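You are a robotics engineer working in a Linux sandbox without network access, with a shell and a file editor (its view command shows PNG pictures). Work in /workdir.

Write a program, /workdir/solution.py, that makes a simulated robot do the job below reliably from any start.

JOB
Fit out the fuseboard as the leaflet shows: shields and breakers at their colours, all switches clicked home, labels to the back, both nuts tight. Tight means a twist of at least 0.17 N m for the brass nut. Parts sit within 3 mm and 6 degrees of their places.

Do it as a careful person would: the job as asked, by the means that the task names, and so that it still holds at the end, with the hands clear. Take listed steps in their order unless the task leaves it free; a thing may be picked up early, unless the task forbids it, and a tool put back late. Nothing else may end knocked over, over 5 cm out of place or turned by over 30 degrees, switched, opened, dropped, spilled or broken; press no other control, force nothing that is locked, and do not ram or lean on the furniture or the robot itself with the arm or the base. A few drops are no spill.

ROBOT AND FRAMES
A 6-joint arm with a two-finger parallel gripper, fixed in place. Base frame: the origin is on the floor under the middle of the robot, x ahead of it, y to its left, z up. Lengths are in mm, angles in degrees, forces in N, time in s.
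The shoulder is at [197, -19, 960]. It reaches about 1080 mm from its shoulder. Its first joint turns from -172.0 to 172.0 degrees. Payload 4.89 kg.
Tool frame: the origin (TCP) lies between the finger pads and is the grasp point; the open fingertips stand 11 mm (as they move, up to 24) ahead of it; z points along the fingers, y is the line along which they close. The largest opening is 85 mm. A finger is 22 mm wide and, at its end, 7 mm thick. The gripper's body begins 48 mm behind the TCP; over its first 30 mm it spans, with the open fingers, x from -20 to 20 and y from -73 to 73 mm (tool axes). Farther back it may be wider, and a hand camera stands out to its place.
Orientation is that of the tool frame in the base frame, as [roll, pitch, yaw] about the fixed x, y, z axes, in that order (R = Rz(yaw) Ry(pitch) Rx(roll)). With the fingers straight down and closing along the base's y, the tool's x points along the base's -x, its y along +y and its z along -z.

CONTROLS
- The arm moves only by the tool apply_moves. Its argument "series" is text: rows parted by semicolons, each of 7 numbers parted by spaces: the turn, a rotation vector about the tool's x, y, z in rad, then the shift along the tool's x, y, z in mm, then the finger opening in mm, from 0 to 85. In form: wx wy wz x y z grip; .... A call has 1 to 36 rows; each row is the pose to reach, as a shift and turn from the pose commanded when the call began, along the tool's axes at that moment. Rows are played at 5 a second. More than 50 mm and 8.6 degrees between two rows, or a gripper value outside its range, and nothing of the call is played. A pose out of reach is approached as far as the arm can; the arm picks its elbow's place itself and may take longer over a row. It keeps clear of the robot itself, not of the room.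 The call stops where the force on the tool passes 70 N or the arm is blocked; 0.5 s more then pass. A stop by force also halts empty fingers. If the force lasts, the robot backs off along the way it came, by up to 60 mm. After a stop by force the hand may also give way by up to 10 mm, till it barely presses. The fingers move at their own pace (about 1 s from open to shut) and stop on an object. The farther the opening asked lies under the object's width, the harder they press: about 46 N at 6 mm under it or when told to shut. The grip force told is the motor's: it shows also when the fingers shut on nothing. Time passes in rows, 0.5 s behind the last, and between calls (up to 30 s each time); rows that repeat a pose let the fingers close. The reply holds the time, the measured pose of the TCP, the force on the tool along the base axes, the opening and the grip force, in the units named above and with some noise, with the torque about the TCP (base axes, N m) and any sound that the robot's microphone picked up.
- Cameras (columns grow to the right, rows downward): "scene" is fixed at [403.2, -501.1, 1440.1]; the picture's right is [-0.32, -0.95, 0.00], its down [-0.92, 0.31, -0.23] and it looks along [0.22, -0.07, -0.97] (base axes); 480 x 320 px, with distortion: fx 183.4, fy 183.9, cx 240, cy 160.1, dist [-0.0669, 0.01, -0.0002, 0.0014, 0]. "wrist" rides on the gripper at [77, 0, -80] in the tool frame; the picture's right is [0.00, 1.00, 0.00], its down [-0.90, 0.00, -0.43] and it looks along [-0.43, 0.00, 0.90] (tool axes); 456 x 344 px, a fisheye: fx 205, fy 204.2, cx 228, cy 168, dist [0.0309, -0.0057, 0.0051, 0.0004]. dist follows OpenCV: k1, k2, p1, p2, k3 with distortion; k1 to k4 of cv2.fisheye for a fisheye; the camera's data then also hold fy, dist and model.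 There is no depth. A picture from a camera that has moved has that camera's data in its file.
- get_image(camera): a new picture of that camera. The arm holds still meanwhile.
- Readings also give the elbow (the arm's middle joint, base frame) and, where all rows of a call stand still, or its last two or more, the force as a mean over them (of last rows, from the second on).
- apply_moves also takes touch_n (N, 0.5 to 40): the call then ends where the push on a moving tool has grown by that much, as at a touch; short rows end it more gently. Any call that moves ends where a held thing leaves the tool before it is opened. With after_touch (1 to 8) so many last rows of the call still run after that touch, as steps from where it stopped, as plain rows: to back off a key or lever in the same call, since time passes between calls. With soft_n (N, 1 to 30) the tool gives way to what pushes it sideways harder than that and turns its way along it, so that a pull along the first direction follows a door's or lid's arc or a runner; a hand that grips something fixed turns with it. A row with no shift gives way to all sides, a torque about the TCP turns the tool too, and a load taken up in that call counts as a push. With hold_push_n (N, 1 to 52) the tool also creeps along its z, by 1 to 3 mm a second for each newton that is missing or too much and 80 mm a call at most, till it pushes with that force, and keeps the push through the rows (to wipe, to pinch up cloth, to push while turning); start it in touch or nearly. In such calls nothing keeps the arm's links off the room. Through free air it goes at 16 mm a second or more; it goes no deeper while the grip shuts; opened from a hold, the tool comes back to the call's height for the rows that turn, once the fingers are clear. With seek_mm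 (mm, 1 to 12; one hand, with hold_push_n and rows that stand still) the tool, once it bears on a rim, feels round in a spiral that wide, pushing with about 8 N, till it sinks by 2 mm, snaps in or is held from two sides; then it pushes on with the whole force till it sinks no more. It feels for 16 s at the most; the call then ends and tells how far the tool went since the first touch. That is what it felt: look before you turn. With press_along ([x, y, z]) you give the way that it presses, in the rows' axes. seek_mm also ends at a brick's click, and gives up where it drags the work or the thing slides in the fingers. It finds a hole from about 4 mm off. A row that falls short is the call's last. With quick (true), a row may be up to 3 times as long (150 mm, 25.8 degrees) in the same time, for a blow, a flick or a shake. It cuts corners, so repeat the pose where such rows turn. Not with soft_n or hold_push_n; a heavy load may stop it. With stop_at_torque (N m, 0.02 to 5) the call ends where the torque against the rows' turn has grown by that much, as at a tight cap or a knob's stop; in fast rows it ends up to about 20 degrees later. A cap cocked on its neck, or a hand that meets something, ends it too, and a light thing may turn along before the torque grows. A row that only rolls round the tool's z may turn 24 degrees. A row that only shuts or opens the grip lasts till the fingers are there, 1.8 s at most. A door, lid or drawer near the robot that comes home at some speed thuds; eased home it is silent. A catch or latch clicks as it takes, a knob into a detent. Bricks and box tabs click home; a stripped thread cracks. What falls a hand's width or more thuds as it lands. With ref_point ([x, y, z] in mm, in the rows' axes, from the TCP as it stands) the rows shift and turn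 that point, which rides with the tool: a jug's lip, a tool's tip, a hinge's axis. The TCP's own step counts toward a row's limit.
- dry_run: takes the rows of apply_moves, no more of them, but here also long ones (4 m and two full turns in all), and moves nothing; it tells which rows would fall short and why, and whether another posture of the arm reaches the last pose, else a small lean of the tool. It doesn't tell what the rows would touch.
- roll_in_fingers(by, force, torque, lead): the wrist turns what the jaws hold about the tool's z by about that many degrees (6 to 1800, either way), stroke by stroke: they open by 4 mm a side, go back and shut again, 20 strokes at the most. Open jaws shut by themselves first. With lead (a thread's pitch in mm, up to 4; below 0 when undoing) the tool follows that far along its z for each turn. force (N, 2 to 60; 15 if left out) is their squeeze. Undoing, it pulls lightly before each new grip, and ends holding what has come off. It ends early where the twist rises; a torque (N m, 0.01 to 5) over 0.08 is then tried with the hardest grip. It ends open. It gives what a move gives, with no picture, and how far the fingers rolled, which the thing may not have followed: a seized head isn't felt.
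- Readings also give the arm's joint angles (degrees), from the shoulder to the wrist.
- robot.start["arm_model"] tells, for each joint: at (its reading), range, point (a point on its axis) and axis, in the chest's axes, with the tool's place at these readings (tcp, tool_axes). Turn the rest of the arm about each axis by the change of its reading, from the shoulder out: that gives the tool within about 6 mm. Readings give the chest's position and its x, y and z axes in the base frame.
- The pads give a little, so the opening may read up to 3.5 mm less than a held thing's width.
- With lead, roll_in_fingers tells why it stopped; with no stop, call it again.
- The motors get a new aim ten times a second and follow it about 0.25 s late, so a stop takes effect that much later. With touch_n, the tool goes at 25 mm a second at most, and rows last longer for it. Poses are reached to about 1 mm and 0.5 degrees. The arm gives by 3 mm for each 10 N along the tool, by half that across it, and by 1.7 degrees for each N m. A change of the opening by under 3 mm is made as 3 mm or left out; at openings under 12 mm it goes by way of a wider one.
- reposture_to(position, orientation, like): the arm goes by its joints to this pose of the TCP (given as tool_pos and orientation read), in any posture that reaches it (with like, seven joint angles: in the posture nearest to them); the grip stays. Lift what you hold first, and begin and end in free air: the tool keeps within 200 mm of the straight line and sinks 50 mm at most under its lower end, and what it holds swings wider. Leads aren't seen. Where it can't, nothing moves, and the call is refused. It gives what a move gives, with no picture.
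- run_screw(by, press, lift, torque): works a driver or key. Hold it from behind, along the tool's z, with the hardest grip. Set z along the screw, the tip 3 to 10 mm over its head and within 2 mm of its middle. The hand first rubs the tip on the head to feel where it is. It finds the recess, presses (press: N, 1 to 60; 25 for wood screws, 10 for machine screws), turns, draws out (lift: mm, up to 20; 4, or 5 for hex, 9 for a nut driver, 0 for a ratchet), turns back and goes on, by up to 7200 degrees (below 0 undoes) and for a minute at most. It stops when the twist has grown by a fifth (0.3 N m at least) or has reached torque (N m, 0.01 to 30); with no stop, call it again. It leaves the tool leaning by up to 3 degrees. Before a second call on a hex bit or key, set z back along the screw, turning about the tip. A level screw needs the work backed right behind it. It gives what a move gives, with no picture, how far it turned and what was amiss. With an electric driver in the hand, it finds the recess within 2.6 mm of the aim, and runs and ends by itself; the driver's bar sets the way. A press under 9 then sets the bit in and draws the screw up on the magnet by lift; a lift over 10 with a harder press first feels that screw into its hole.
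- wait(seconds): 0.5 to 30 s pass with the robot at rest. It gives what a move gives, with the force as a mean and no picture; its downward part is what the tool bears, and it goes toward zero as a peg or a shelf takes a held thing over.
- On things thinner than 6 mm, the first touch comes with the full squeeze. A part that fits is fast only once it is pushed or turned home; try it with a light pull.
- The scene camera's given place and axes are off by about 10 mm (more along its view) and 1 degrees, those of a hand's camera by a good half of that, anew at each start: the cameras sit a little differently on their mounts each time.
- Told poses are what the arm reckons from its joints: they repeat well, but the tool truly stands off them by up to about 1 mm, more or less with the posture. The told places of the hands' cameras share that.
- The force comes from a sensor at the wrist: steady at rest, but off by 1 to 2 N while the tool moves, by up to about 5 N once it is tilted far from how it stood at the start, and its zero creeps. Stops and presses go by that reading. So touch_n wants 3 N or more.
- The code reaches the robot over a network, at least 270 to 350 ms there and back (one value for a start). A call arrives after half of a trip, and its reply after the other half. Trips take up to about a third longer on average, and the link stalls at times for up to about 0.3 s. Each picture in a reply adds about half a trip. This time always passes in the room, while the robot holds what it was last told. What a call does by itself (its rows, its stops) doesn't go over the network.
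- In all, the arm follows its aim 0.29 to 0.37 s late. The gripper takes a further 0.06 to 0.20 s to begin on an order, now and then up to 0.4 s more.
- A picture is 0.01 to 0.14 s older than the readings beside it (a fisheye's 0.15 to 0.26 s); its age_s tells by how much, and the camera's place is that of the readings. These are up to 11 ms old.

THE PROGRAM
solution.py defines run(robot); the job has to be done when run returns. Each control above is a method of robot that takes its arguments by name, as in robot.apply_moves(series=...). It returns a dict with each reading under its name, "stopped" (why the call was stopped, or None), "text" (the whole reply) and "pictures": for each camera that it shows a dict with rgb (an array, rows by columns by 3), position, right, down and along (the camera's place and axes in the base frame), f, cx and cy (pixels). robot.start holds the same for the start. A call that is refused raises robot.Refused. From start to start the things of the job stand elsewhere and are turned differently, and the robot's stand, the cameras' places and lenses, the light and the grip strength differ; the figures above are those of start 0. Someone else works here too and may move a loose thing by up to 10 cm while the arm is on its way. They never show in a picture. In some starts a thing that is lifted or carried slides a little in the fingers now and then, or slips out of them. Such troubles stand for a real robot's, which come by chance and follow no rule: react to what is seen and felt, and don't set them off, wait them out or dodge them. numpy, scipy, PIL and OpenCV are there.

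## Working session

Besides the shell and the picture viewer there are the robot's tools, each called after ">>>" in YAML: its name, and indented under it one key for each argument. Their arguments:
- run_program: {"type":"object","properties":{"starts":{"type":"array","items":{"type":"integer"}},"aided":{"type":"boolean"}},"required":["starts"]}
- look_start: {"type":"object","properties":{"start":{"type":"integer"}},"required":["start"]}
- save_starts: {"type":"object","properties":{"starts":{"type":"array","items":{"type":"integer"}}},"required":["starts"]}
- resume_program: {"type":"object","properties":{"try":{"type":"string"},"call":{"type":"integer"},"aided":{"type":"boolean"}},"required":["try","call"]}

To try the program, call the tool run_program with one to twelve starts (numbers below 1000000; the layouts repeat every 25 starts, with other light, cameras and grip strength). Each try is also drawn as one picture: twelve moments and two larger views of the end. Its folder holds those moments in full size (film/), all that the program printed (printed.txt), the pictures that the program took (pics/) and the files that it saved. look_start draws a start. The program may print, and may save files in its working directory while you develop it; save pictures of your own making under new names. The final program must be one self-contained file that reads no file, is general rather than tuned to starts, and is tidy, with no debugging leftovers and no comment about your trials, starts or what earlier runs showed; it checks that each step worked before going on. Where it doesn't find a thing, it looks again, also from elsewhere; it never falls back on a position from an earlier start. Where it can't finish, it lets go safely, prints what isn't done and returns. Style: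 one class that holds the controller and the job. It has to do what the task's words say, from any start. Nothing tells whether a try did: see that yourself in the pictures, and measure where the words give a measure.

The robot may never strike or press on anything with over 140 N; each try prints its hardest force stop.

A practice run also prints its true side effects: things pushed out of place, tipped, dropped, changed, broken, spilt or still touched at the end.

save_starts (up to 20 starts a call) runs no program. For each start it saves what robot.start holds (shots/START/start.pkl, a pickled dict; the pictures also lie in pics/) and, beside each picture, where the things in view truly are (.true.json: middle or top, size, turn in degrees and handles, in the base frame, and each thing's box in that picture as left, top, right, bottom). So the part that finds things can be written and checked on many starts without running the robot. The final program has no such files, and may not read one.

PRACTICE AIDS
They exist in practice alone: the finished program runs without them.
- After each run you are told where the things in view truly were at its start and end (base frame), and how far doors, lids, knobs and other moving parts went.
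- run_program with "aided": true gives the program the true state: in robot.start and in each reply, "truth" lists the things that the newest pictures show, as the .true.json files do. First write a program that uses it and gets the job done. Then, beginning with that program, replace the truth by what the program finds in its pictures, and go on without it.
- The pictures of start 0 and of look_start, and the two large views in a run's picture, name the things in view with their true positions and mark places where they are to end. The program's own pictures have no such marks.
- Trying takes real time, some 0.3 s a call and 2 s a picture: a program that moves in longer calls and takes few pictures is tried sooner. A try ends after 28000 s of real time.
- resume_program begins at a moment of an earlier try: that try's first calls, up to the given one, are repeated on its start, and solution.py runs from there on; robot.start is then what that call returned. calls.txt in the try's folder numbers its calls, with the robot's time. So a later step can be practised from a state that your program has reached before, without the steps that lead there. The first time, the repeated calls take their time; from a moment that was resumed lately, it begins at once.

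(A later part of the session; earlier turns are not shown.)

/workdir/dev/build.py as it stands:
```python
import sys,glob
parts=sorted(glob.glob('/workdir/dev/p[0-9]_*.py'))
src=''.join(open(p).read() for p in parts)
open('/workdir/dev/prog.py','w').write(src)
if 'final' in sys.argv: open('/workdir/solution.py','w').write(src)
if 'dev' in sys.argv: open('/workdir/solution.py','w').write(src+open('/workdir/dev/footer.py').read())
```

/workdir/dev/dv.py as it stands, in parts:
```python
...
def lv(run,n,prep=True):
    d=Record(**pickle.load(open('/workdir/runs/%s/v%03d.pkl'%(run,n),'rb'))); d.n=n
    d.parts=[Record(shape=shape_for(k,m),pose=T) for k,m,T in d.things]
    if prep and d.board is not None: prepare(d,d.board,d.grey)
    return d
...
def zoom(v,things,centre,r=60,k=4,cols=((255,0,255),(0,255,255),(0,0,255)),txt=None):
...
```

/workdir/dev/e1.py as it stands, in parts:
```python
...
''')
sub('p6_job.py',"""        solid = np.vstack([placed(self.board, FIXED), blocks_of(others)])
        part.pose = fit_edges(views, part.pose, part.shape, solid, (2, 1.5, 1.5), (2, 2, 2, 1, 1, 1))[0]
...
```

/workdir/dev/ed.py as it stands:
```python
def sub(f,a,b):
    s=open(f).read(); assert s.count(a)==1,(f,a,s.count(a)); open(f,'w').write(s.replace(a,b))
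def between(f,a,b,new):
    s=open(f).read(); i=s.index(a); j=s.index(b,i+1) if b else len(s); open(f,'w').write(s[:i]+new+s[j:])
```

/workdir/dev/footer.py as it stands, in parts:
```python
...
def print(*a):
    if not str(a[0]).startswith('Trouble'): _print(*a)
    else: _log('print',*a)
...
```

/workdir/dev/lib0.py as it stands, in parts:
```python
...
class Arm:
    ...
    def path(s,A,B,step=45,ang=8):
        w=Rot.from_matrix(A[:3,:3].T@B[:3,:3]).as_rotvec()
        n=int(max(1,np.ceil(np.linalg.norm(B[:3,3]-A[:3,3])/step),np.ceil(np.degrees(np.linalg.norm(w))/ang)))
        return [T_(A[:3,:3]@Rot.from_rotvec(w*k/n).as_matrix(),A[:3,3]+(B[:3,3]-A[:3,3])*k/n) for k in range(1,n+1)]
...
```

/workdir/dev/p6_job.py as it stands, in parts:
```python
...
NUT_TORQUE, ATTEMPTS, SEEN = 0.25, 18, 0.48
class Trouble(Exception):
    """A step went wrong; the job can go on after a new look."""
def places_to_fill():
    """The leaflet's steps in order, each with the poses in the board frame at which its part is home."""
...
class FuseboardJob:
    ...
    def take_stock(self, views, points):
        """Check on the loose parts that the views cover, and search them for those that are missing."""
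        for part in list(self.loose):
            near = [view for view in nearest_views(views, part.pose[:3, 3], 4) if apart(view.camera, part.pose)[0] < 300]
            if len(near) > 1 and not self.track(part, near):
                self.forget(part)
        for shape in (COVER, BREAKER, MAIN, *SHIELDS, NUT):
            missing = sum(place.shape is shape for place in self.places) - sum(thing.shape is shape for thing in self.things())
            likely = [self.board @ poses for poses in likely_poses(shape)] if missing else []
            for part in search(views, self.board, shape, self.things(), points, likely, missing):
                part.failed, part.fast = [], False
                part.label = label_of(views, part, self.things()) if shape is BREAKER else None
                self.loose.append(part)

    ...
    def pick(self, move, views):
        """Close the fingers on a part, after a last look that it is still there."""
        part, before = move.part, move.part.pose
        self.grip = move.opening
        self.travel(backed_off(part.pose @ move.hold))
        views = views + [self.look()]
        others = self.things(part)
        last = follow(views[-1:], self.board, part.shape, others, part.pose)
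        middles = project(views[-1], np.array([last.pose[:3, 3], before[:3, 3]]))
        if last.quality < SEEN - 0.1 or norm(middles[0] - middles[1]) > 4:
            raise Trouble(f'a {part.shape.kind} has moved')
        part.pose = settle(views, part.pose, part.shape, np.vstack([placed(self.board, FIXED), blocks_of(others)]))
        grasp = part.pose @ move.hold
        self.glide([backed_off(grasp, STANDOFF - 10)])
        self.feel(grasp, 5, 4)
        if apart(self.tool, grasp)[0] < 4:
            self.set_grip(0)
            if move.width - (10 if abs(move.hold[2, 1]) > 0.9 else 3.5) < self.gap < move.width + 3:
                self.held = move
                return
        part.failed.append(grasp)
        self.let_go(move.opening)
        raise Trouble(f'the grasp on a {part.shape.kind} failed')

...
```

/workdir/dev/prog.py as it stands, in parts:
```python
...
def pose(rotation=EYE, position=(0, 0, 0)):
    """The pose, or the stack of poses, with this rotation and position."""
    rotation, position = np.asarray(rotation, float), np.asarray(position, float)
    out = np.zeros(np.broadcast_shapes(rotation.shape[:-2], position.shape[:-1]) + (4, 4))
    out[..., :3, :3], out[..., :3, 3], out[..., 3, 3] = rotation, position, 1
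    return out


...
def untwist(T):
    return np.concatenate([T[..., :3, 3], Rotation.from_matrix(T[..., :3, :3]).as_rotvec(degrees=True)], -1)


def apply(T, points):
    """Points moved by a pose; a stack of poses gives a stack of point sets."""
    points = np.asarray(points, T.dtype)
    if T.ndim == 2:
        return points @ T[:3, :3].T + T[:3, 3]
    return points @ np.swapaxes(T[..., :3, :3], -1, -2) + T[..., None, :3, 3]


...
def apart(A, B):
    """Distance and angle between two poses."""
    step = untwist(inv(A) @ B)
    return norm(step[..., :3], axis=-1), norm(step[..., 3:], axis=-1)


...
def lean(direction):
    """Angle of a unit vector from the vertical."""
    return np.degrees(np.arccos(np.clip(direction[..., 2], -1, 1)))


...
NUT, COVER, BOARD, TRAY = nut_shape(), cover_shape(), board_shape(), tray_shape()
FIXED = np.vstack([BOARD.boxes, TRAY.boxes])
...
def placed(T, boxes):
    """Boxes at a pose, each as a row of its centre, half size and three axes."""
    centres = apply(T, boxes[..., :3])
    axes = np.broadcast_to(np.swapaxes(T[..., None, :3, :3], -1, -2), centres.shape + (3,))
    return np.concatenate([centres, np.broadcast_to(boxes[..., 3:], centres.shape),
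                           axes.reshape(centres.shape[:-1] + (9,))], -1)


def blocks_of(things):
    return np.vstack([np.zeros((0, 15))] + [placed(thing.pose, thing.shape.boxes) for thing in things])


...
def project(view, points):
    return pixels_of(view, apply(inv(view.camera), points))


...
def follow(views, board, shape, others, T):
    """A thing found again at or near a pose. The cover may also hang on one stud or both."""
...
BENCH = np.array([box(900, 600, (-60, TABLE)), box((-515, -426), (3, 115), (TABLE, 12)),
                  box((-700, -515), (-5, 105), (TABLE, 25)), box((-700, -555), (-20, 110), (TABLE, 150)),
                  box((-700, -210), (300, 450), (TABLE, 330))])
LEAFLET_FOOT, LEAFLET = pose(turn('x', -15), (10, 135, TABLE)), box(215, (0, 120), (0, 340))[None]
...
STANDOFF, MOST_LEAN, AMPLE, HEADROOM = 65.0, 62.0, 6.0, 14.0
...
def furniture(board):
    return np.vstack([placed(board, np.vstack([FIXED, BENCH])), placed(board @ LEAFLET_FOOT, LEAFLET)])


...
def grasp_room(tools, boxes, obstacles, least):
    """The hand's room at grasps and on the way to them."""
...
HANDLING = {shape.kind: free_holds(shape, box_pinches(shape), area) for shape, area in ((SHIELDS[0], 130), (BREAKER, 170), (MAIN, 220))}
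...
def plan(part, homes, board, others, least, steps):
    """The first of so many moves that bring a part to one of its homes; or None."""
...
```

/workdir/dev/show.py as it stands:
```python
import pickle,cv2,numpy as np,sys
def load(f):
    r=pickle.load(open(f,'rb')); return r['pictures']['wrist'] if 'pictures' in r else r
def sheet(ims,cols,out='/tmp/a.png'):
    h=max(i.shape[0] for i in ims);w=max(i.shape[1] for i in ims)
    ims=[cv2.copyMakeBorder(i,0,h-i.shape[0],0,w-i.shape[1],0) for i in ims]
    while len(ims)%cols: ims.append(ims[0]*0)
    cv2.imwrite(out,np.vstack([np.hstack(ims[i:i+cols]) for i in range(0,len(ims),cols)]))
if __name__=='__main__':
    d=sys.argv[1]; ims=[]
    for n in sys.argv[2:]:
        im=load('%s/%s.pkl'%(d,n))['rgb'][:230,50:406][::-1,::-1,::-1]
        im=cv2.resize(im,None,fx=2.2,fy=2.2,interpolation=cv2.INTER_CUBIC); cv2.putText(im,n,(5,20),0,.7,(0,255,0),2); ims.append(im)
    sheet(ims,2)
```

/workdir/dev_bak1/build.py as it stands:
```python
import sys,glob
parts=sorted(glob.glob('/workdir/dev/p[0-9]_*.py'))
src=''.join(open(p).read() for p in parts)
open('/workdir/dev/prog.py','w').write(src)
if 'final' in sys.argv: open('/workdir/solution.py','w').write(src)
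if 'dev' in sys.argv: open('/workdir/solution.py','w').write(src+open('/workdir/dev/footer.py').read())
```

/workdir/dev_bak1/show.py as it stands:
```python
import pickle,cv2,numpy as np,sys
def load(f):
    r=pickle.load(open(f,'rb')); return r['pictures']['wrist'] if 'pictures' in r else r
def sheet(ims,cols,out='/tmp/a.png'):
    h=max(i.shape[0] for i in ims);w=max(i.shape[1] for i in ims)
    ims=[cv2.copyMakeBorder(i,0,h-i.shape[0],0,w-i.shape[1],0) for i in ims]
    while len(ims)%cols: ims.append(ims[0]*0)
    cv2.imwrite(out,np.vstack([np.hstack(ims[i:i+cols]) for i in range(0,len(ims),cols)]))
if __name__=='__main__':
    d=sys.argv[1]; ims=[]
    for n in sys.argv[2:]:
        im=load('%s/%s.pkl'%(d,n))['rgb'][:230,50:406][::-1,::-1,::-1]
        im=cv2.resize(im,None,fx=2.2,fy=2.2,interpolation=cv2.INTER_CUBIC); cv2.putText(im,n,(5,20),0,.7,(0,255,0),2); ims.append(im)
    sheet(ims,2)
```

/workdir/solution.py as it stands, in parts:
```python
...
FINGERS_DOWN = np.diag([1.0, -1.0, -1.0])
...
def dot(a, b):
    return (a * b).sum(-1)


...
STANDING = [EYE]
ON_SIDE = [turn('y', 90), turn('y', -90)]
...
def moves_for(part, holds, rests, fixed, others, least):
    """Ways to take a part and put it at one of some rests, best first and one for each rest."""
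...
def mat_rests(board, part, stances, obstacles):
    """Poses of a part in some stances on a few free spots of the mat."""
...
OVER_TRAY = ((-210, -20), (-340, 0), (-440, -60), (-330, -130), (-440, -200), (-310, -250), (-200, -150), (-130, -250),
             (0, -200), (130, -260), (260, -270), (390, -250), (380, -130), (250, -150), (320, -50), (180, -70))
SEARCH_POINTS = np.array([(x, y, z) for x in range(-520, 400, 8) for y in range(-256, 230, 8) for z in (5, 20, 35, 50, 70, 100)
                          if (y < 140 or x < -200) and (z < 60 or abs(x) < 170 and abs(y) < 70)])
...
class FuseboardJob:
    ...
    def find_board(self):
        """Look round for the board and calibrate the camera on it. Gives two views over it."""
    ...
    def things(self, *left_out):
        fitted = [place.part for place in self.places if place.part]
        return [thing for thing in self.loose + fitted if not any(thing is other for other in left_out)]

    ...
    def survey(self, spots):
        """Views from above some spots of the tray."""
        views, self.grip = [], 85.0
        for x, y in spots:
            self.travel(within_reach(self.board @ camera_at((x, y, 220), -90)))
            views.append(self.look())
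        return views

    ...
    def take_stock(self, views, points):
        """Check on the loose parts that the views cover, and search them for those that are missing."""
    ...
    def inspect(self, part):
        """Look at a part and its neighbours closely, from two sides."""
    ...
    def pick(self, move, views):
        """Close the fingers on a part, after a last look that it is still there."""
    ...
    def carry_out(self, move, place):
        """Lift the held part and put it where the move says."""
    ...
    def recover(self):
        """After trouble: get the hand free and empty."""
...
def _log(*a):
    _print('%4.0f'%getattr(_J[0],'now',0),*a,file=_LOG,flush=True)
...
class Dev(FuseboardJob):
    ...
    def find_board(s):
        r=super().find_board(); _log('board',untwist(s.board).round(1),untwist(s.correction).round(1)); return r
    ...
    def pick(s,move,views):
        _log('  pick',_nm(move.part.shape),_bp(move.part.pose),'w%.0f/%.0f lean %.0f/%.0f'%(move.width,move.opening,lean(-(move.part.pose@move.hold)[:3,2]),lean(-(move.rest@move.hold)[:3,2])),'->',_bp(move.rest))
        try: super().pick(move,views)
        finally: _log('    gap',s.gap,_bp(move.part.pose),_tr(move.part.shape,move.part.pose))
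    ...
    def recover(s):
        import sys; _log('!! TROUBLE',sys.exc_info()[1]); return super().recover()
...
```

>>> run_program:
  starts: [25,26]
  aided: true

```text
start 25: the program ran to its end; ended at 106 s after 54 calls; force stops 0; side effects: none; picture: runs/018_start25/film.png
truly, at the start (base frame, mm): green shield middle [618.0, -297.0, 758.0], turned -105.0 degrees; red shield middle [526.0, -408.0, 758.0], turned -135.0 degrees; yellow shield middle [451.0, -281.0, 758.0], turned 111.0 degrees; blue shield middle [559.0, -233.0, 758.0], turned -1.0 degrees; orange shield middle [568.0, -366.0, 758.0], turned -135.0 degrees; white shield middle [471.0, -355.0, 758.0], turned 146.0 degrees; cover frame middle [305.0, -506.0, 757.0], turned -135.0 degrees; green-labelled breaker middle [200.0, -805.0, 787.0], turned -135.0 degrees; red-labelled breaker middle [103.0, -640.0, 763.0], turned -99.0 degrees; yellow-labelled breaker middle [157.0, -847.0, 787.0], turned -135.0 degrees; blue-labelled breaker middle [25.0, -681.0, 763.0], turned 126.0 degrees; orange-labelled breaker middle [115.0, -720.0, 787.0], turned -135.0 degrees; white-labelled breaker middle [242.0, -763.0, 787.0], turned -135.0 degrees; main switch block middle [699.0, -465.0, 770.0], turned -45.0 degrees; brass nut middle [588.0, -474.0, 761.0], turned -33.0 degrees; brass nut middle [684.0, -532.0, 752.0], turned -137.0 degrees
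truly, at the end (base frame, mm): green shield middle [618.0, -297.0, 758.0], turned -105.0 degrees; red shield middle [526.0, -408.0, 758.0], turned -135.0 degrees; yellow shield middle [451.0, -281.0, 758.0], turned 111.0 degrees; orange shield middle [568.0, -366.0, 758.0], turned -135.0 degrees; white shield middle [471.0, -355.0, 758.0], turned 146.0 degrees; cover frame middle [305.0, -506.0, 757.0], turned -135.0 degrees; green-labelled breaker middle [200.0, -805.0, 787.0], turned -135.0 degrees; red-labelled breaker middle [103.0, -640.0, 763.0], turned -99.0 degrees; yellow-labelled breaker middle [157.0, -847.0, 787.0], turned -135.0 degrees; blue-labelled breaker middle [25.0, -681.0, 763.0], turned 126.0 degrees; orange-labelled breaker middle [115.0, -720.0, 787.0], turned -135.0 degrees; white-labelled breaker middle [242.0, -763.0, 787.0], turned -135.0 degrees; main switch block middle [699.0, -465.0, 770.0], turned -45.0 degrees; brass nut middle [588.0, -474.0, 761.0], turned -33.0 degrees; brass nut middle [684.0, -532.0, 752.0], turned -137.0 degrees; scrap tray middle [793.0, -331.0, 751.0], turned -135.0 degrees
ttribute 'seats' and no __dict__ for setting new attributes

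robot 106 s, real 127 s, cpu 18 s, 28 calls, 27 pics

start 26: the program ran to its end; ended at 315 s after 139 calls; force stops 0; side effects: none; picture: runs/018_start26/film.png
truly, at the start (base frame, mm): green shield middle [594.0, -172.0, 753.0], turned -141.0 degrees; red shield middle [477.0, -314.0, 758.0], turned 31.0 degrees; yellow shield middle [466.0, -193.0, 758.0], turned -135.0 degrees; blue shield middle [510.0, -93.0, 756.0], turned -158.0 degrees; orange shield middle [531.0, -233.0, 758.0], turned -173.0 degrees; white shield middle [423.0, -235.0, 758.0], turned -135.0 degrees; cover frame middle [270.0, -400.0, 757.0], turned -135.0 degrees; green-labelled breaker middle [164.0, -699.0, 787.0], turned -135.0 degrees; red-labelled breaker middle [78.0, -515.0, 763.0], turned -19.0 degrees; yellow-labelled breaker middle [122.0, -741.0, 787.0], turned -135.0 degrees; blue-labelled breaker middle [14.0, -574.0, 763.0], turned -60.0 degrees; orange-labelled breaker middle [80.0, -614.0, 787.0], turned -135.0 degrees; white-labelled breaker middle [207.0, -657.0, 787.0], turned -135.0 degrees; main switch block middle [701.0, -278.0, 767.0], turned 45.0 degrees; brass nut middle [552.0, -374.0, 761.0], turned 31.0 degrees; brass nut middle [645.0, -419.0, 752.0], turned 40.0 degrees
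truly, at the end (base frame, mm): green shield middle [452.0, -444.0, 793.0], turned -135.0 degrees; red shield middle [477.0, -314.0, 758.0], turned 31.0 degrees; yellow shield middle [466.0, -193.0, 758.0], turned -135.0 degrees; blue shield middle [510.0, -93.0, 756.0], turned -158.0 degrees; orange shield middle [531.0, -233.0, 758.0], turned -173.0 degrees; white shield middle [423.0, -235.0, 758.0], turned -135.0 degrees; cover frame middle [270.0, -400.0, 757.0], turned -135.0 degrees; green-labelled breaker middle [164.0, -699.0, 787.0], turned -135.0 degrees; red-labelled breaker middle [78.0, -515.0, 763.0], turned -18.0 degrees; yellow-labelled breaker middle [122.0, -741.0, 787.0], turned -135.0 degrees; blue-labelled breaker middle [14.0, -574.0, 763.0], turned -59.0 degrees; orange-labelled breaker middle [80.0, -614.0, 787.0], turned -135.0 degrees; white-labelled breaker middle [207.0, -657.0, 787.0], turned -135.0 degrees; main switch block middle [701.0, -278.0, 767.0], turned 45.0 degrees; brass nut middle [552.0, -374.0, 761.0], turned 31.0 degrees; brass nut middle [645.0, -419.0, 752.0], turned 40.0 degrees
Not done: green shield, red shield, yellow shield, blue shield, orange shield, white shield, green breaker, red breaker, yellow breaker, blue breaker, orange breaker, white breaker, main switch, cover frame, left nut, right nut
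robot 315 s, real 347 s, cpu 18 s, 83 calls, 57 pics
```

```bash
cd /workdir/runs; grep -i "nut\|STANCE\|TROUBLE\|gap\|height" 018_start25/log.txt | cut -c1-170 | head; grep -i "nut\|STANCE\|TROUBLE\|gap\|height" 018_start26/log.txt | cut -c1-170
```

```text
  81     search nut want 2: q0.95(-223.2 16.2 10.2|-1 1 -152) q0.69(-249.4 128.0 2.1|73 64 -67)
 106     follow nut v[26, 27] q0.73 a1324 (-250.5 125.0 0.9|-72 64 64) moved 3.4/178.2 ERR(0 -0 0 t90/88)
 106 STANCE 89.76808851021157
  83     search nut want 2: q0.96(-217.9 20.5 9.7|-1 5 96) q0.76(-251.8 121.3 1.0|69 70 -76)
 100     follow nut v[26, 27] q0.77 a1470 (-251.8 117.7 0.6|-77 -57 -63) moved 3.6/177.9 ERR(-0 -0 -0 t89/88)
 100 STANCE 89.16591608174892
 100   pick nut (-251.8 117.7 0.6|-77 -57 -63) w25/41 lean 13/0 -> (-258.0 57.0 12.3|-69 -69 -69)
 108     follow nut v[28] q0.74 a777 (-252.0 122.2 1.2|74 -61 56) moved 4.5/179.0 ERR(-0 4 0 t91/88)
 108     gap 40.3 (-251.8 117.7 0.6|-77 -57 -63)  ERR(-0 -0 -0 t89/88)
 108 !! TROUBLE a nut has moved
 119     follow nut v[29, 30] q0.76 a1489 (-251.7 117.6 1.1|-77 -56 -64) moved 0.5/1.0 ERR(-0 -0 0 t89/88)
 119 STANCE 88.51793675223723
 119   pick nut (-251.7 117.6 1.1|-77 -56 -64) w25/41 lean 13/0 -> (-258.0 57.0 12.3|-69 -69 -69)
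 127     follow nut v[31] q0.75 a821 (-252.2 122.1 1.1|66 78 -80) moved 4.5/179.3 ERR(-0 4 0 t91/88)
 127     gap 41.2 (-251.7 117.6 1.1|-77 -56 -64)  ERR(-0 -0 0 t89/88)
 127 !! TROUBLE a nut has moved
 139     follow nut v[32, 33] q0.75 a1475 (-251.8 117.8 0.4|-76 -57 -63) moved 0.7/1.4 ERR(-0 -0 -0 t89/88)
 139 STANCE 89.10015467254917
 139   pick nut (-251.8 117.8 0.4|-76 -57 -63) w25/41 lean 13/0 -> (-258.0 57.0 12.3|-69 -69 -69)
 146     follow nut v[34] q0.78 a786 (-252.0 121.6 1.8|66 78 -81) moved 4.1/179.5 ERR(-0 3 1 t91/88)
 146     gap 40.9 (-251.8 117.8 0.4|-76 -57 -63)  ERR(-0 -0 -0 t89/88)
 146 !! TROUBLE a nut has moved
 158     follow nut v[35, 36] q0.76 a1477 (-252.2 117.5 -0.1|-77 -57 -63) moved 0.7/0.4 ERR(-1 -1 -1 t89/88)
 158 STANCE 89.24271255255692
 158   pick nut (-252.2 117.5 -0.1|-77 -57 -63) w25/41 lean 13/0 -> (-258.0 57.0 12.3|-69 -69 -69)
 165     follow nut v[37] q0.73 a780 (-252.5 122.4 0.7|72 -64 59) moved 4.9/179.6 ERR(-1 4 -0 t91/88)
 165     gap 40.3 (-252.2 117.5 -0.1|-77 -57 -63)  ERR(-1 -1 -1 t89/88)
 165 !! TROUBLE a nut has moved
 176     follow nut v[38, 39] q0.77 a1507 (-251.8 117.6 0.9|-77 -56 -63) moved 1.1/1.1 ERR(-0 -0 0 t89/88)
 176 STANCE 89.26632510853878
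 176   pick nut (-251.8 117.6 0.9|-77 -56 -63) w25/41 lean 13/0 -> (-258.0 57.0 12.3|-69 -69 -69)
 184     follow nut v[40] q0.77 a768 (-252.4 122.7 0.2|72 -64 59) moved 5.2/178.5 ERR(-1 5 -1 t91/88)
 184     gap 40.3 (-251.8 117.6 0.9|-77 -56 -63)  ERR(-0 -0 0 t89/88)
 184 !! TROUBLE a nut has moved
 196     follow nut v[41, 42] q0.77 a1484 (-251.8 117.9 1.2|-77 -55 -64) moved 0.4/1.2 ERR(-0 -0 0 t88/88)
 196 STANCE 88.18652193779539
 196   pick nut (-251.8 117.9 1.2|-77 -55 -64) w25/41 lean 13/0 -> (-258.0 57.0 12.3|-69 -69 -69)
 204     follow nut v[43] q0.77 a820 (-252.4 122.2 1.0|65 78 -80) moved 4.4/178.3 ERR(-1 4 0 t91/88)
 204     gap 40.3 (-251.8 117.9 1.2|-77 -55 -64)  ERR(-0 -0 0 t88/88)
 204 !! TROUBLE a nut has moved
 215     follow nut v[44, 45] q0.76 a1477 (-252.5 117.6 0.6|-76 -56 -63) moved 1.0/1.4 ERR(-1 -1 -0 t89/88)
 215 STANCE 88.62458119749601
 215   pick nut (-252.5 117.6 0.6|-76 -56 -63) w25/41 lean 14/0 -> (-258.0 57.0 12.3|-69 -69 -69)
 223     follow nut v[46] q0.76 a801 (-252.1 121.2 1.8|64 78 -84) moved 3.8/177.2 ERR(-0 3 1 t89/88)
 223     gap 40.9 (-252.5 117.6 0.6|-76 -56 -63)  ERR(-1 -1 -0 t89/88)
 223 !! TROUBLE a nut has moved
 234     follow nut v[47, 48] q0.78 a1493 (-251.7 117.6 1.1|-77 -56 -63) moved 0.9/0.9 ERR(-0 -1 0 t89/88)
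 234 STANCE 89.05752705071495
 234   pick nut (-251.7 117.6 1.1|-77 -56 -63) w25/41 lean 13/0 -> (-258.0 57.0 12.3|-69 -69 -69)
 242     follow nut v[49] q0.79 a780 (-252.2 122.1 1.1|74 -60 56) moved 4.6/178.1 ERR(-1 4 0 t90/88)
 242     gap 40.3 (-251.7 117.6 1.1|-77 -56 -63)  ERR(-0 -1 0 t89/88)
 242 !! TROUBLE a nut has moved
 266     gap 58.0 (-390.5 -93.2 2.3|-61 4 163)  ERR(-0 -0 0 t41/42)
 276     height 0.4 F1.4
 285     follow nut v[54, 55] q0.94 a1482 (-217.9 20.7 9.9|1 6 96) moved 0.2/1.9 ERR(-0 0 -0 t5/0)
 297     gap 58.0 (-257.7 -27.5 6.6|0 0 -180)  ERR(0 -1 -0 t0/0)
 307     height -0.0 F0.9
 307     height -0.0 F0.9
```

```bash
cd /workdir/dev; cat > /tmp/e.py <<'EOF'
import sys; sys.path.insert(0,'/workdir/dev')
from ed import *
f='p6_job.py'
sub(f,'''        middles = project(views[-1], np.array([last.pose[:3, 3], before[:3, 3]]))
        if last.quality < SEEN - 0.1 or norm(middles[0] - middles[1]) > 4:
            raise Trouble(f'a {part.shape.kind} has moved')
''','''        now, then = (project(views[-1], apply(T, part.shape.boxes[0, :3])) for T in (last.pose, part.pose))
        confirmed = part.doubted is not None and apart(part.doubted, part.pose)[0] < 2.5
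        if not confirmed and (last.quality < SEEN - 0.1 or norm(now - then) > 4):
            part.doubted = part.pose
            raise Trouble(f'a {part.shape.kind} seems to have moved')
''')
sub(f,"        part, before = move.part, move.part.pose\n        self.grip = move.opening\n","        part, self.grip = move.part, move.opening\n")
sub(f,"part.failed, part.fast = [], False\n                part.label","part.failed, part.doubted, part.fast = [], None, False\n                part.label")
EOF
python /tmp/e.py; python build.py; cat > /tmp/t.py <<'EOF'
import sys; sys.path.insert(0,'/workdir/dev')
from dv import *
np.set_printoptions(linewidth=200,suppress=True,precision=1)
vs=[lv('018_start25',n) for n in (26,27)]; v=vs[-1]; B=v.board
c=min([p for p in v.parts if p.shape is NUT],key=lambda p:abs(p.pose[2,2]))
oth=[p for p in v.parts if p is not c]
f=follow(vs,B,NUT,oth,c.pose); f.failed=[]; print(untwist(inv(B)@f.pose),(inv(B)@f.pose)[:3,2])
H=HANDLING['nut']; picks=f.pose@H.pose; ok=lean(-picks[:,:3,2])<MOST_LEAN
for nm,ob in (('all',furniture(B)),('fixed',placed(B,FIXED)),('bench',placed(B,BENCH)),('leaf',placed(B@LEAFLET_FOOT,LEAFLET)),('others',blocks_of(oth))):
    r=grasp_room(picks[ok],H.boxes[ok],ob,-5); print(nm,ok.sum(),[(r>=x).sum() for x in (1.2,0,-1.5)])
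homes=B@places_to_fill()[-1].homes
for least in (1.2,0,-1.5):
    for steps in (1,2,3):
        m=plan(f,homes,B,blocks_of(oth),least,steps)
        if m: print(least,steps,m.width,m.opening,lean(-(f.pose@m.hold)[:3,2]),lean(-(m.rest@m.hold)[:3,2]))
sheet([zoom(w,[f],f.pose[:3,3],r=70,k=3) for w in vs],2)
EOF
python /tmp/t.py
```

```text
[-250.4  125.1    1.2  -65.7  -71.4  -73.8] [0. 1. 0.]
all 3088 [np.int64(77), np.int64(107), np.int64(138)]
fixed 3088 [np.int64(462), np.int64(526), np.int64(543)]
bench 3088 [np.int64(153), np.int64(198), np.int64(251)]
leaf 3088 [np.int64(695), np.int64(709), np.int64(717)]
others 3088 [np.int64(384), np.int64(428), np.int64(449)]
1.2 3 24.6 33.6 15.25521167115264 19.99827232759858
0 3 24.6 33.6 22.522017421841444 24.812752788015413
-1.5 3 24.6 33.6 22.522017421841444 24.812752788015413
```

View /tmp/a.png

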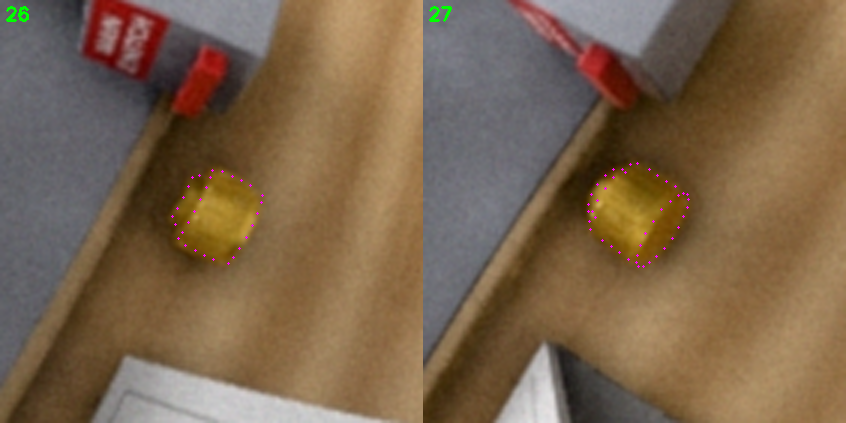

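```bash
cd /workdir/dev; python build.py dev; cat >> ../solution.py <<'EOF'

def prepare_test(j):
    def work():
        views=j.find_board(); j.take_stock(views+j.survey(OVER_TRAY),apply(j.board,SEARCH_POINTS))
        place=j.places[-1]
        part=min([p for p in j.loose if p.shape is NUT],key=lambda p:abs(p.pose[2,2]))
        for target in ([FINGERS_DOWN],STANDING):
            for _ in range(5):
                try:
                    views=j.inspect(part); _log('STANCE',lean(part.pose[:3,2]))
                    if dot(part.pose[:3,2],target[0][:,2])>0.9: break
                    others=blocks_of(j.things(part)); fixed=furniture(j.board); move=None
                    for least in (1.2,0):
                      for st in (target,ON_SIDE):
                        move=move or next(moves_for(part,HANDLING['nut'],mat_rests(j.board,part,st,np.vstack([fixed,others])),fixed,others,least),None)
                    move.seats=move.slotted=False
                    j.pick(move,views); j.carry_out(move,place)
                except Trouble as t:
                    j.recover()
    j.work=work
EOF
python -c "import ast;ast.parse(open('/workdir/solution.py').read())"
```

```text
(no output)
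```

>>> run_program:
  starts: [26]
  aided: true

```text
start 26: the program ran to its end; ended at 404 s after 211 calls; force stops 0; side effects: none; picture: runs/019_start26/film.png
truly, at the start (base frame, mm): green shield middle [594.0, -172.0, 753.0], turned -141.0 degrees; red shield middle [477.0, -314.0, 758.0], turned 31.0 degrees; yellow shield middle [466.0, -193.0, 758.0], turned -135.0 degrees; blue shield middle [510.0, -93.0, 756.0], turned -158.0 degrees; orange shield middle [531.0, -233.0, 758.0], turned -173.0 degrees; white shield middle [423.0, -235.0, 758.0], turned -135.0 degrees; cover frame middle [270.0, -400.0, 757.0], turned -135.0 degrees; green-labelled breaker middle [164.0, -699.0, 787.0], turned -135.0 degrees; red-labelled breaker middle [78.0, -515.0, 763.0], turned -19.0 degrees; yellow-labelled breaker middle [122.0, -741.0, 787.0], turned -135.0 degrees; blue-labelled breaker middle [14.0, -574.0, 763.0], turned -60.0 degrees; orange-labelled breaker middle [80.0, -614.0, 787.0], turned -135.0 degrees; white-labelled breaker middle [207.0, -657.0, 787.0], turned -135.0 degrees; main switch block middle [701.0, -278.0, 767.0], turned 45.0 degrees; brass nut middle [552.0, -374.0, 761.0], turned 31.0 degrees; brass nut middle [645.0, -419.0, 752.0], turned 40.0 degrees
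truly, at the end (base frame, mm): green shield middle [594.0, -172.0, 753.0], turned -141.0 degrees; red shield middle [477.0, -314.0, 758.0], turned 31.0 degrees; yellow shield middle [466.0, -193.0, 758.0], turned -135.0 degrees; blue shield middle [510.0, -93.0, 756.0], turned -158.0 degrees; orange shield middle [531.0, -233.0, 758.0], turned -173.0 degrees; white shield middle [423.0, -235.0, 758.0], turned -135.0 degrees; cover frame middle [270.0, -400.0, 757.0], turned -135.0 degrees; green-labelled breaker middle [164.0, -699.0, 787.0], turned -135.0 degrees; red-labelled breaker middle [78.0, -515.0, 763.0], turned -18.0 degrees; yellow-labelled breaker middle [122.0, -741.0, 787.0], turned -135.0 degrees; blue-labelled breaker middle [14.0, -574.0, 763.0], turned -56.0 degrees; orange-labelled breaker middle [80.0, -614.0, 787.0], turned -135.0 degrees; white-labelled breaker middle [207.0, -657.0, 787.0], turned -135.0 degrees; main switch block middle [701.0, -278.0, 767.0], turned 45.0 degrees; brass nut middle [552.0, -374.0, 761.0], turned 31.0 degrees; brass nut middle [603.0, -374.0, 763.0], turned 44.0 degrees
Not done: green shield, red shield, yellow shield, blue shield, orange shield, white shield, green breaker, red breaker, yellow breaker, blue breaker, orange breaker, white breaker, main switch, cover frame, left nut, right nut
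robot 404 s, real 540 s, cpu 19 s, 147 calls, 65 pics
```

```bash
cd /workdir/runs; tail -n +12 019_start26/log.txt | grep -i "nut\|STANCE\|TROUBLE\|gap\|height"  | cut -c1-170
```

```text
 100     follow nut v[26, 27] q0.77 a1450 (-252.0 117.7 0.1|-77 -57 -63) moved 3.9/178.6 ERR(-0 -0 -1 t89/88)
 100 STANCE 89.20557777751604
 100   pick nut (-252.0 117.7 0.1|-77 -57 -63) w25/41 lean 13/0 -> (-258.0 57.0 12.3|-69 -69 -69)
 108     follow nut v[28] q0.77 a788 (-252.1 122.0 1.5|76 -57 53) moved 4.5/178.3 ERR(-0 4 0 t91/88)
 115     gap 24.8 (-251.8 118.0 1.2|-77 -57 -63)  ERR(-0 -0 0 t89/88)
 120     follow_in_hand nut v29 q0.69 a1434 (-257.6 57.4 36.4|-69 -69 -69) moved 0.3/0.0 ERR(-0 -0 0 t90/89) prior ERR(-0 0 1 t90/89)
 125     height 0.4 F0.8
 134     follow nut v[30, 31] q0.89 a1446 (-255.1 56.7 12.5|-72 -61 -62) moved 2.8/10.6 ERR(0 0 0 t88/88)
 134     follow nut v[30, 31] q0.95 a1594 (-218.3 21.3 9.9|3 8 -80) moved 0.6/21.0 ERR(-1 1 -0 t8/0)
 134 STANCE 88.1416263975653
 134   pick nut (-255.1 56.7 12.5|-72 -61 -62) w25/41 lean 11/0 -> (-258.0 57.0 12.3|-69 -69 -69)
 138     follow nut v[32] q0.83 a880 (-254.7 55.5 14.9|-65 70 72) moved 2.8/172.7 ERR(0 -1 3 t87/88)
 145     gap 24.5 (-255.2 56.7 12.3|-72 -61 -62)  ERR(-0 -0 0 t88/88)
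 150     follow_in_hand nut v33 q0.68 a1434 (-258.1 56.9 36.3|-69 -69 -69) moved 0.1/0.0 ERR(-0 0 0 t90/90) prior ERR(-0 0 0 t90/90)
 155     height 0.4 F0.5
 164     follow nut v[34, 35] q0.89 a1438 (-253.6 56.2 12.3|-63 76 78) moved 4.2/169.5 ERR(0 -0 0 t89/88)
 164     follow nut v[34, 35] q0.95 a1557 (-218.2 21.2 9.1|2 7 -80) moved 0.8/1.0 ERR(-1 1 -1 t7/0)
 164 STANCE 88.94978577589397
 164   pick nut (-253.6 56.2 12.3|-63 76 78) w25/41 lean 11/0 -> (-258.0 57.0 12.3|-69 69 69)
 168     follow nut v[36] q0.87 a793 (-253.3 59.8 13.3|77 -59 58) moved 3.8/179.8 ERR(0 3 1 t91/88)
 175     gap 24.5 (-253.6 56.2 12.3|-63 76 78)  ERR(0 -0 0 t89/88)
 180     follow_in_hand nut v37 q0.69 a1433 (-258.2 56.5 36.0|-69 69 69) moved 0.3/0.0 ERR(-0 -0 0 t90/90) prior ERR(-0 0 0 t90/90)
 184     height 0.8 F1.0
 193     follow nut v[38, 39] q0.85 a1416 (-249.0 56.9 10.6|-74 -61 -62) moved 9.1/169.6 ERR(-0 -0 -1 t89/88)
 193     follow nut v[38, 39] q0.95 a1557 (-218.2 21.1 9.0|2 7 -80) moved 0.1/0.5 ERR(-1 0 -1 t7/0)
 193 STANCE 89.44475789527431
 193   pick nut (-249.0 56.9 10.6|-74 -61 -62) w25/41 lean 10/0 -> (-258.0 57.0 12.3|-69 -69 -69)
 198     follow nut v[40] q0.83 a891 (-248.7 55.9 14.5|-63 73 76) moved 4.0/177.6 ERR(0 -1 3 t87/88)
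 205     gap 24.8 (-249.0 56.9 11.8|-73 -61 -62)  ERR(-0 -1 -0 t89/88)
 210     follow_in_hand nut v41 q0.70 a1433 (-258.2 57.4 35.9|-70 -69 -69) moved 0.4/0.0 ERR(0 0 -0 t90/90) prior ERR(1 0 0 t90/90)
 215     height 0.1 F0.6
 224     follow nut v[42, 43] q0.87 a1439 (-255.0 56.8 12.2|-63 75 77) moved 3.4/170.6 ERR(0 0 0 t88/88)
 224     follow nut v[42, 43] q0.93 a1591 (-218.2 21.5 10.0|2 8 -80) moved 1.0/1.2 ERR(-1 1 -0 t8/0)
 224 STANCE 88.20457097059212
 224   pick nut (-255.0 56.8 12.2|-63 75 77) w25/41 lean 10/0 -> (-258.0 57.0 12.3|-69 69 69)
 228     follow nut v[44] q0.84 a863 (-255.2 56.6 12.7|-62 75 76) moved 0.6/1.8 ERR(-0 -0 1 t87/88)
 235     gap 24.5 (-255.2 56.8 12.2|-63 75 77)  ERR(-0 0 0 t88/88)
 240     follow_in_hand nut v45 q0.67 a1432 (-257.8 56.8 36.5|-69 69 69) moved 0.5/0.0 ERR(0 0 0 t90/90) prior ERR(0 1 1 t90/90)
 245     height 0.7 F1.1
 254     follow nut v[46, 47] q0.87 a1434 (-247.1 56.2 11.8|-73 -60 -59) moved 10.7/167.0 ERR(-0 -0 -0 t89/88)
 254     follow nut v[46, 47] q0.94 a1567 (-218.6 21.3 9.5|1 8 -70) moved 0.7/9.7 ERR(-1 1 -1 t8/0)
 254 STANCE 89.07138584481187
 254   pick nut (-247.1 56.2 11.8|-73 -60 -59) w25/41 lean 7/20 -> (-258.0 57.0 12.3|-69 -69 -69)
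 258     follow nut v[48] q0.83 a875 (-247.7 55.7 13.4|-75 -57 -59) moved 1.7/2.7 ERR(-1 -1 1 t89/88)
 266     gap 24.8 (-247.2 56.2 12.1|-74 -60 -59)  ERR(-1 -0 0 t89/88)
 271     follow_in_hand nut v49 q0.71 a1428 (-258.2 57.0 35.8|-69 -69 -69) moved 0.4/0.0 ERR(-0 0 -0 t90/89) prior ERR(-0 1 0 t90/89)
 275     height -0.0 F0.4
 284     follow nut v[50, 51] q0.88 a1421 (-265.6 56.4 11.4|-65 71 73) moved 7.4/175.5 ERR(-1 -0 -1 t88/88)
 284     follow nut v[50, 51] q0.94 a1579 (-218.1 21.1 9.1|2 7 -70) moved 0.6/2.3 ERR(-0 0 -1 t7/0)
 284 STANCE 87.78296552801265
 284   pick nut (-265.6 56.4 11.4|-65 71 73) w25/34 lean 5/0 -> (-258.0 57.0 12.3|-69 69 69)
 288     follow nut v[52] q0.86 a846 (-265.7 57.5 16.2|64 -75 75) moved 4.9/176.9 ERR(-1 1 4 t89/88)
 296     gap 24.8 (-265.7 56.4 11.4|-65 71 73)  ERR(-1 -0 -1 t88/88)
 301     follow_in_hand nut v53 q0.68 a1435 (-258.3 57.2 36.3|-69 69 69) moved 0.2/0.0 ERR(-0 1 -1 t90/90) prior ERR(-0 0 -1 t90/90)
 306     height -0.7 F0.8
 314     follow nut v[54, 55] q0.89 a1450 (-256.9 56.0 11.6|-69 69 70) moved 1.4/0.4 ERR(-0 -1 -0 t90/88)
 314     follow nut v[54, 55] q0.94 a1581 (-218.3 20.9 9.2|3 6 -70) moved 0.3/1.0 ERR(-1 0 -1 t6/0)
 314 STANCE 89.6117427862286
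 314   pick nut (-256.9 56.0 11.6|-69 69 70) w25/41 lean 1/0 -> (-258.0 57.0 12.3|-69 69 69)
 319     follow nut v[56] q0.84 a825 (-257.1 58.1 14.8|67 -67 68) moved 3.8/177.7 ERR(-1 1 3 t88/88)
 326     gap 24.8 (-256.9 56.0 11.8|-69 69 70)  ERR(-0 -1 -0 t89/88)
 331     follow_in_hand nut v57 q0.70 a1415 (-257.9 58.2 36.4|-69 69 69) moved 0.5/0.0 ERR(0 0 -1 t90/88) prior ERR(0 -0 -1 t90/88)
 336     height -0.5 F0.5
 345     follow nut v[58, 59] q0.86 a1477 (-257.8 57.0 12.9|-74 -59 -60) moved 1.1/167.0 ERR(-1 -0 1 t89/88)
 345     follow nut v[58, 59] q0.92 a1581 (-218.2 21.2 9.2|3 6 -70) moved 0.3/0.5 ERR(-1 1 -1 t6/0)
 345 STANCE 89.4193374599672
 345   pick nut (-257.8 57.0 12.9|-74 -59 -60) w25/41 lean 13/0 -> (-258.0 57.0 12.3|-69 -69 -69)
 349     follow nut v[60] q0.86 a762 (-256.9 60.2 13.1|72 -61 59) moved 3.3/177.0 ERR(0 3 1 t89/88)
 356     gap 24.5 (-257.7 57.0 12.5|-74 -59 -60)  ERR(-0 -0 0 t89/88)
 361     follow_in_hand nut v61 q0.71 a1433 (-258.2 57.4 36.2|-69 -69 -69) moved 0.2/0.0 ERR(0 -0 0 t90/89) prior ERR(1 0 0 t90/89)
 366     height 0.2 F0.5
 374     follow nut v[62, 63] q0.90 a1439 (-254.9 56.5 12.2|-58 -81 -85) moved 3.0/19.6 ERR(-0 -1 0 t88/88)
 374     follow nut v[62, 63] q0.93 a1569 (-218.2 20.9 9.1|2 5 -70) moved 0.3/0.8 ERR(-1 0 -1 t5/0)
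 374 STANCE 87.83954942276924
 374   pick nut (-254.9 56.5 12.2|-58 -81 -85) w25/41 lean 2/20 -> (-258.0 57.0 12.3|-69 -69 -69)
 379     follow nut v[64] q0.84 a878 (-254.9 55.9 14.2|-73 57 60) moved 2.1/174.4 ERR(-0 -2 2 t88/88)
 386     gap 24.5 (-254.9 56.5 12.5|-58 -81 -85)  ERR(-0 -1 0 t88/88)
 392     follow_in_hand nut v65 q0.71 a1430 (-258.6 57.3 35.9|-69 -69 -69) moved 0.2/0.0 ERR(0 -0 -0 t90/90) prior ERR(0 0 -0 t90/90)
 396     height 0.7 F1.1
```

```bash
cd /workdir/dev; cat > /tmp/t.py <<'EOF'
import sys; sys.path.insert(0,'/workdir/dev')
from dv import *
np.set_printoptions(linewidth=200,suppress=True,precision=1)
for n in (32,36,48,64):
    v=lv('019_start26',n); B=v.board
    f=min([p for p in v.parts if p.shape is NUT],key=lambda p:abs(p.pose[2,2])); f.failed=[]
    oth=[p for p in v.parts if p is not f]
    homes=B@places_to_fill()[-1].homes
    for least in (1.2,0,-1.5):
        for steps in (1,2,3):
            m=plan(f,homes,B,blocks_of(oth),least,steps)
            if m: print(n,least,steps,m.width,m.opening,'%.0f %.0f'%(lean(-(f.pose@m.hold)[:3,2]),lean(-(m.rest@m.hold)[:3,2])),(inv(B)@m.rest)[:3,3],(inv(B)@f.pose)[:3,2])
H=HANDLING['nut']; picks=f.pose@H.pose; L=lean(-picks[:,:3,2])
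for lo,hi in ((0,20),(20,28),(28,45),(45,62)):
    ok=(L>=lo)&(L<hi)
    print(lo,hi,ok.sum(),[(nm,int((grasp_room(picks[ok],H.boxes[ok],ob,-5)>=1.2).sum())) for nm,ob in (('all',np.vstack([furniture(B),blocks_of(oth)])),('fixed',placed(B,FIXED)),('leaf',placed(B@LEAFLET_FOOT,LEAFLET)),('others',blocks_of(oth)))])
EOF
python /tmp/t.py
```

```text
32 1.2 3 24.6 40.6 11 0 [-258.    57.    12.3] [-0.  1.  0.]
32 0 3 24.6 40.6 11 0 [-258.    57.    12.3] [-0.  1.  0.]
32 -1.5 3 24.6 40.6 11 0 [-258.    57.    12.3] [-0.  1.  0.]
36 1.2 3 24.6 40.6 11 0 [-258.    57.    12.3] [-0.  1.  0.]
36 0 3 24.6 40.6 11 0 [-258.    57.    12.3] [-0.  1.  0.]
36 -1.5 3 24.6 40.6 11 0 [-258.    57.    12.3] [-0.  1.  0.]
48 1.2 3 24.6 40.6 7 20 [-258.   -27.    12.3] [-0.  1.  0.]
48 0 3 24.6 40.6 7 20 [-258.   -27.    12.3] [-0.  1.  0.]
48 -1.5 3 24.6 40.6 7 20 [-258.   -27.    12.3] [-0.  1.  0.]
64 1.2 3 24.6 40.6 2 20 [-258.    57.    12.3] [0. 1. 0.]
64 0 3 24.6 40.6 2 20 [-258.    57.    12.3] [0. 1. 0.]
64 -1.5 3 24.6 40.6 2 20 [-258.    57.    12.3] [0. 1. 0.]
0 20 280 [('all', 104), ('fixed', 104), ('leaf', 140), ('others', 140)]
20 28 412 [('all', 5), ('fixed', 27), ('leaf', 172), ('others', 236)]
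28 45 828 [('all', 20), ('fixed', 38), ('leaf', 432), ('others', 374)]
45 62 1496 [('all', 0), ('fixed', 0), ('leaf', 352), ('others', 328)]
```

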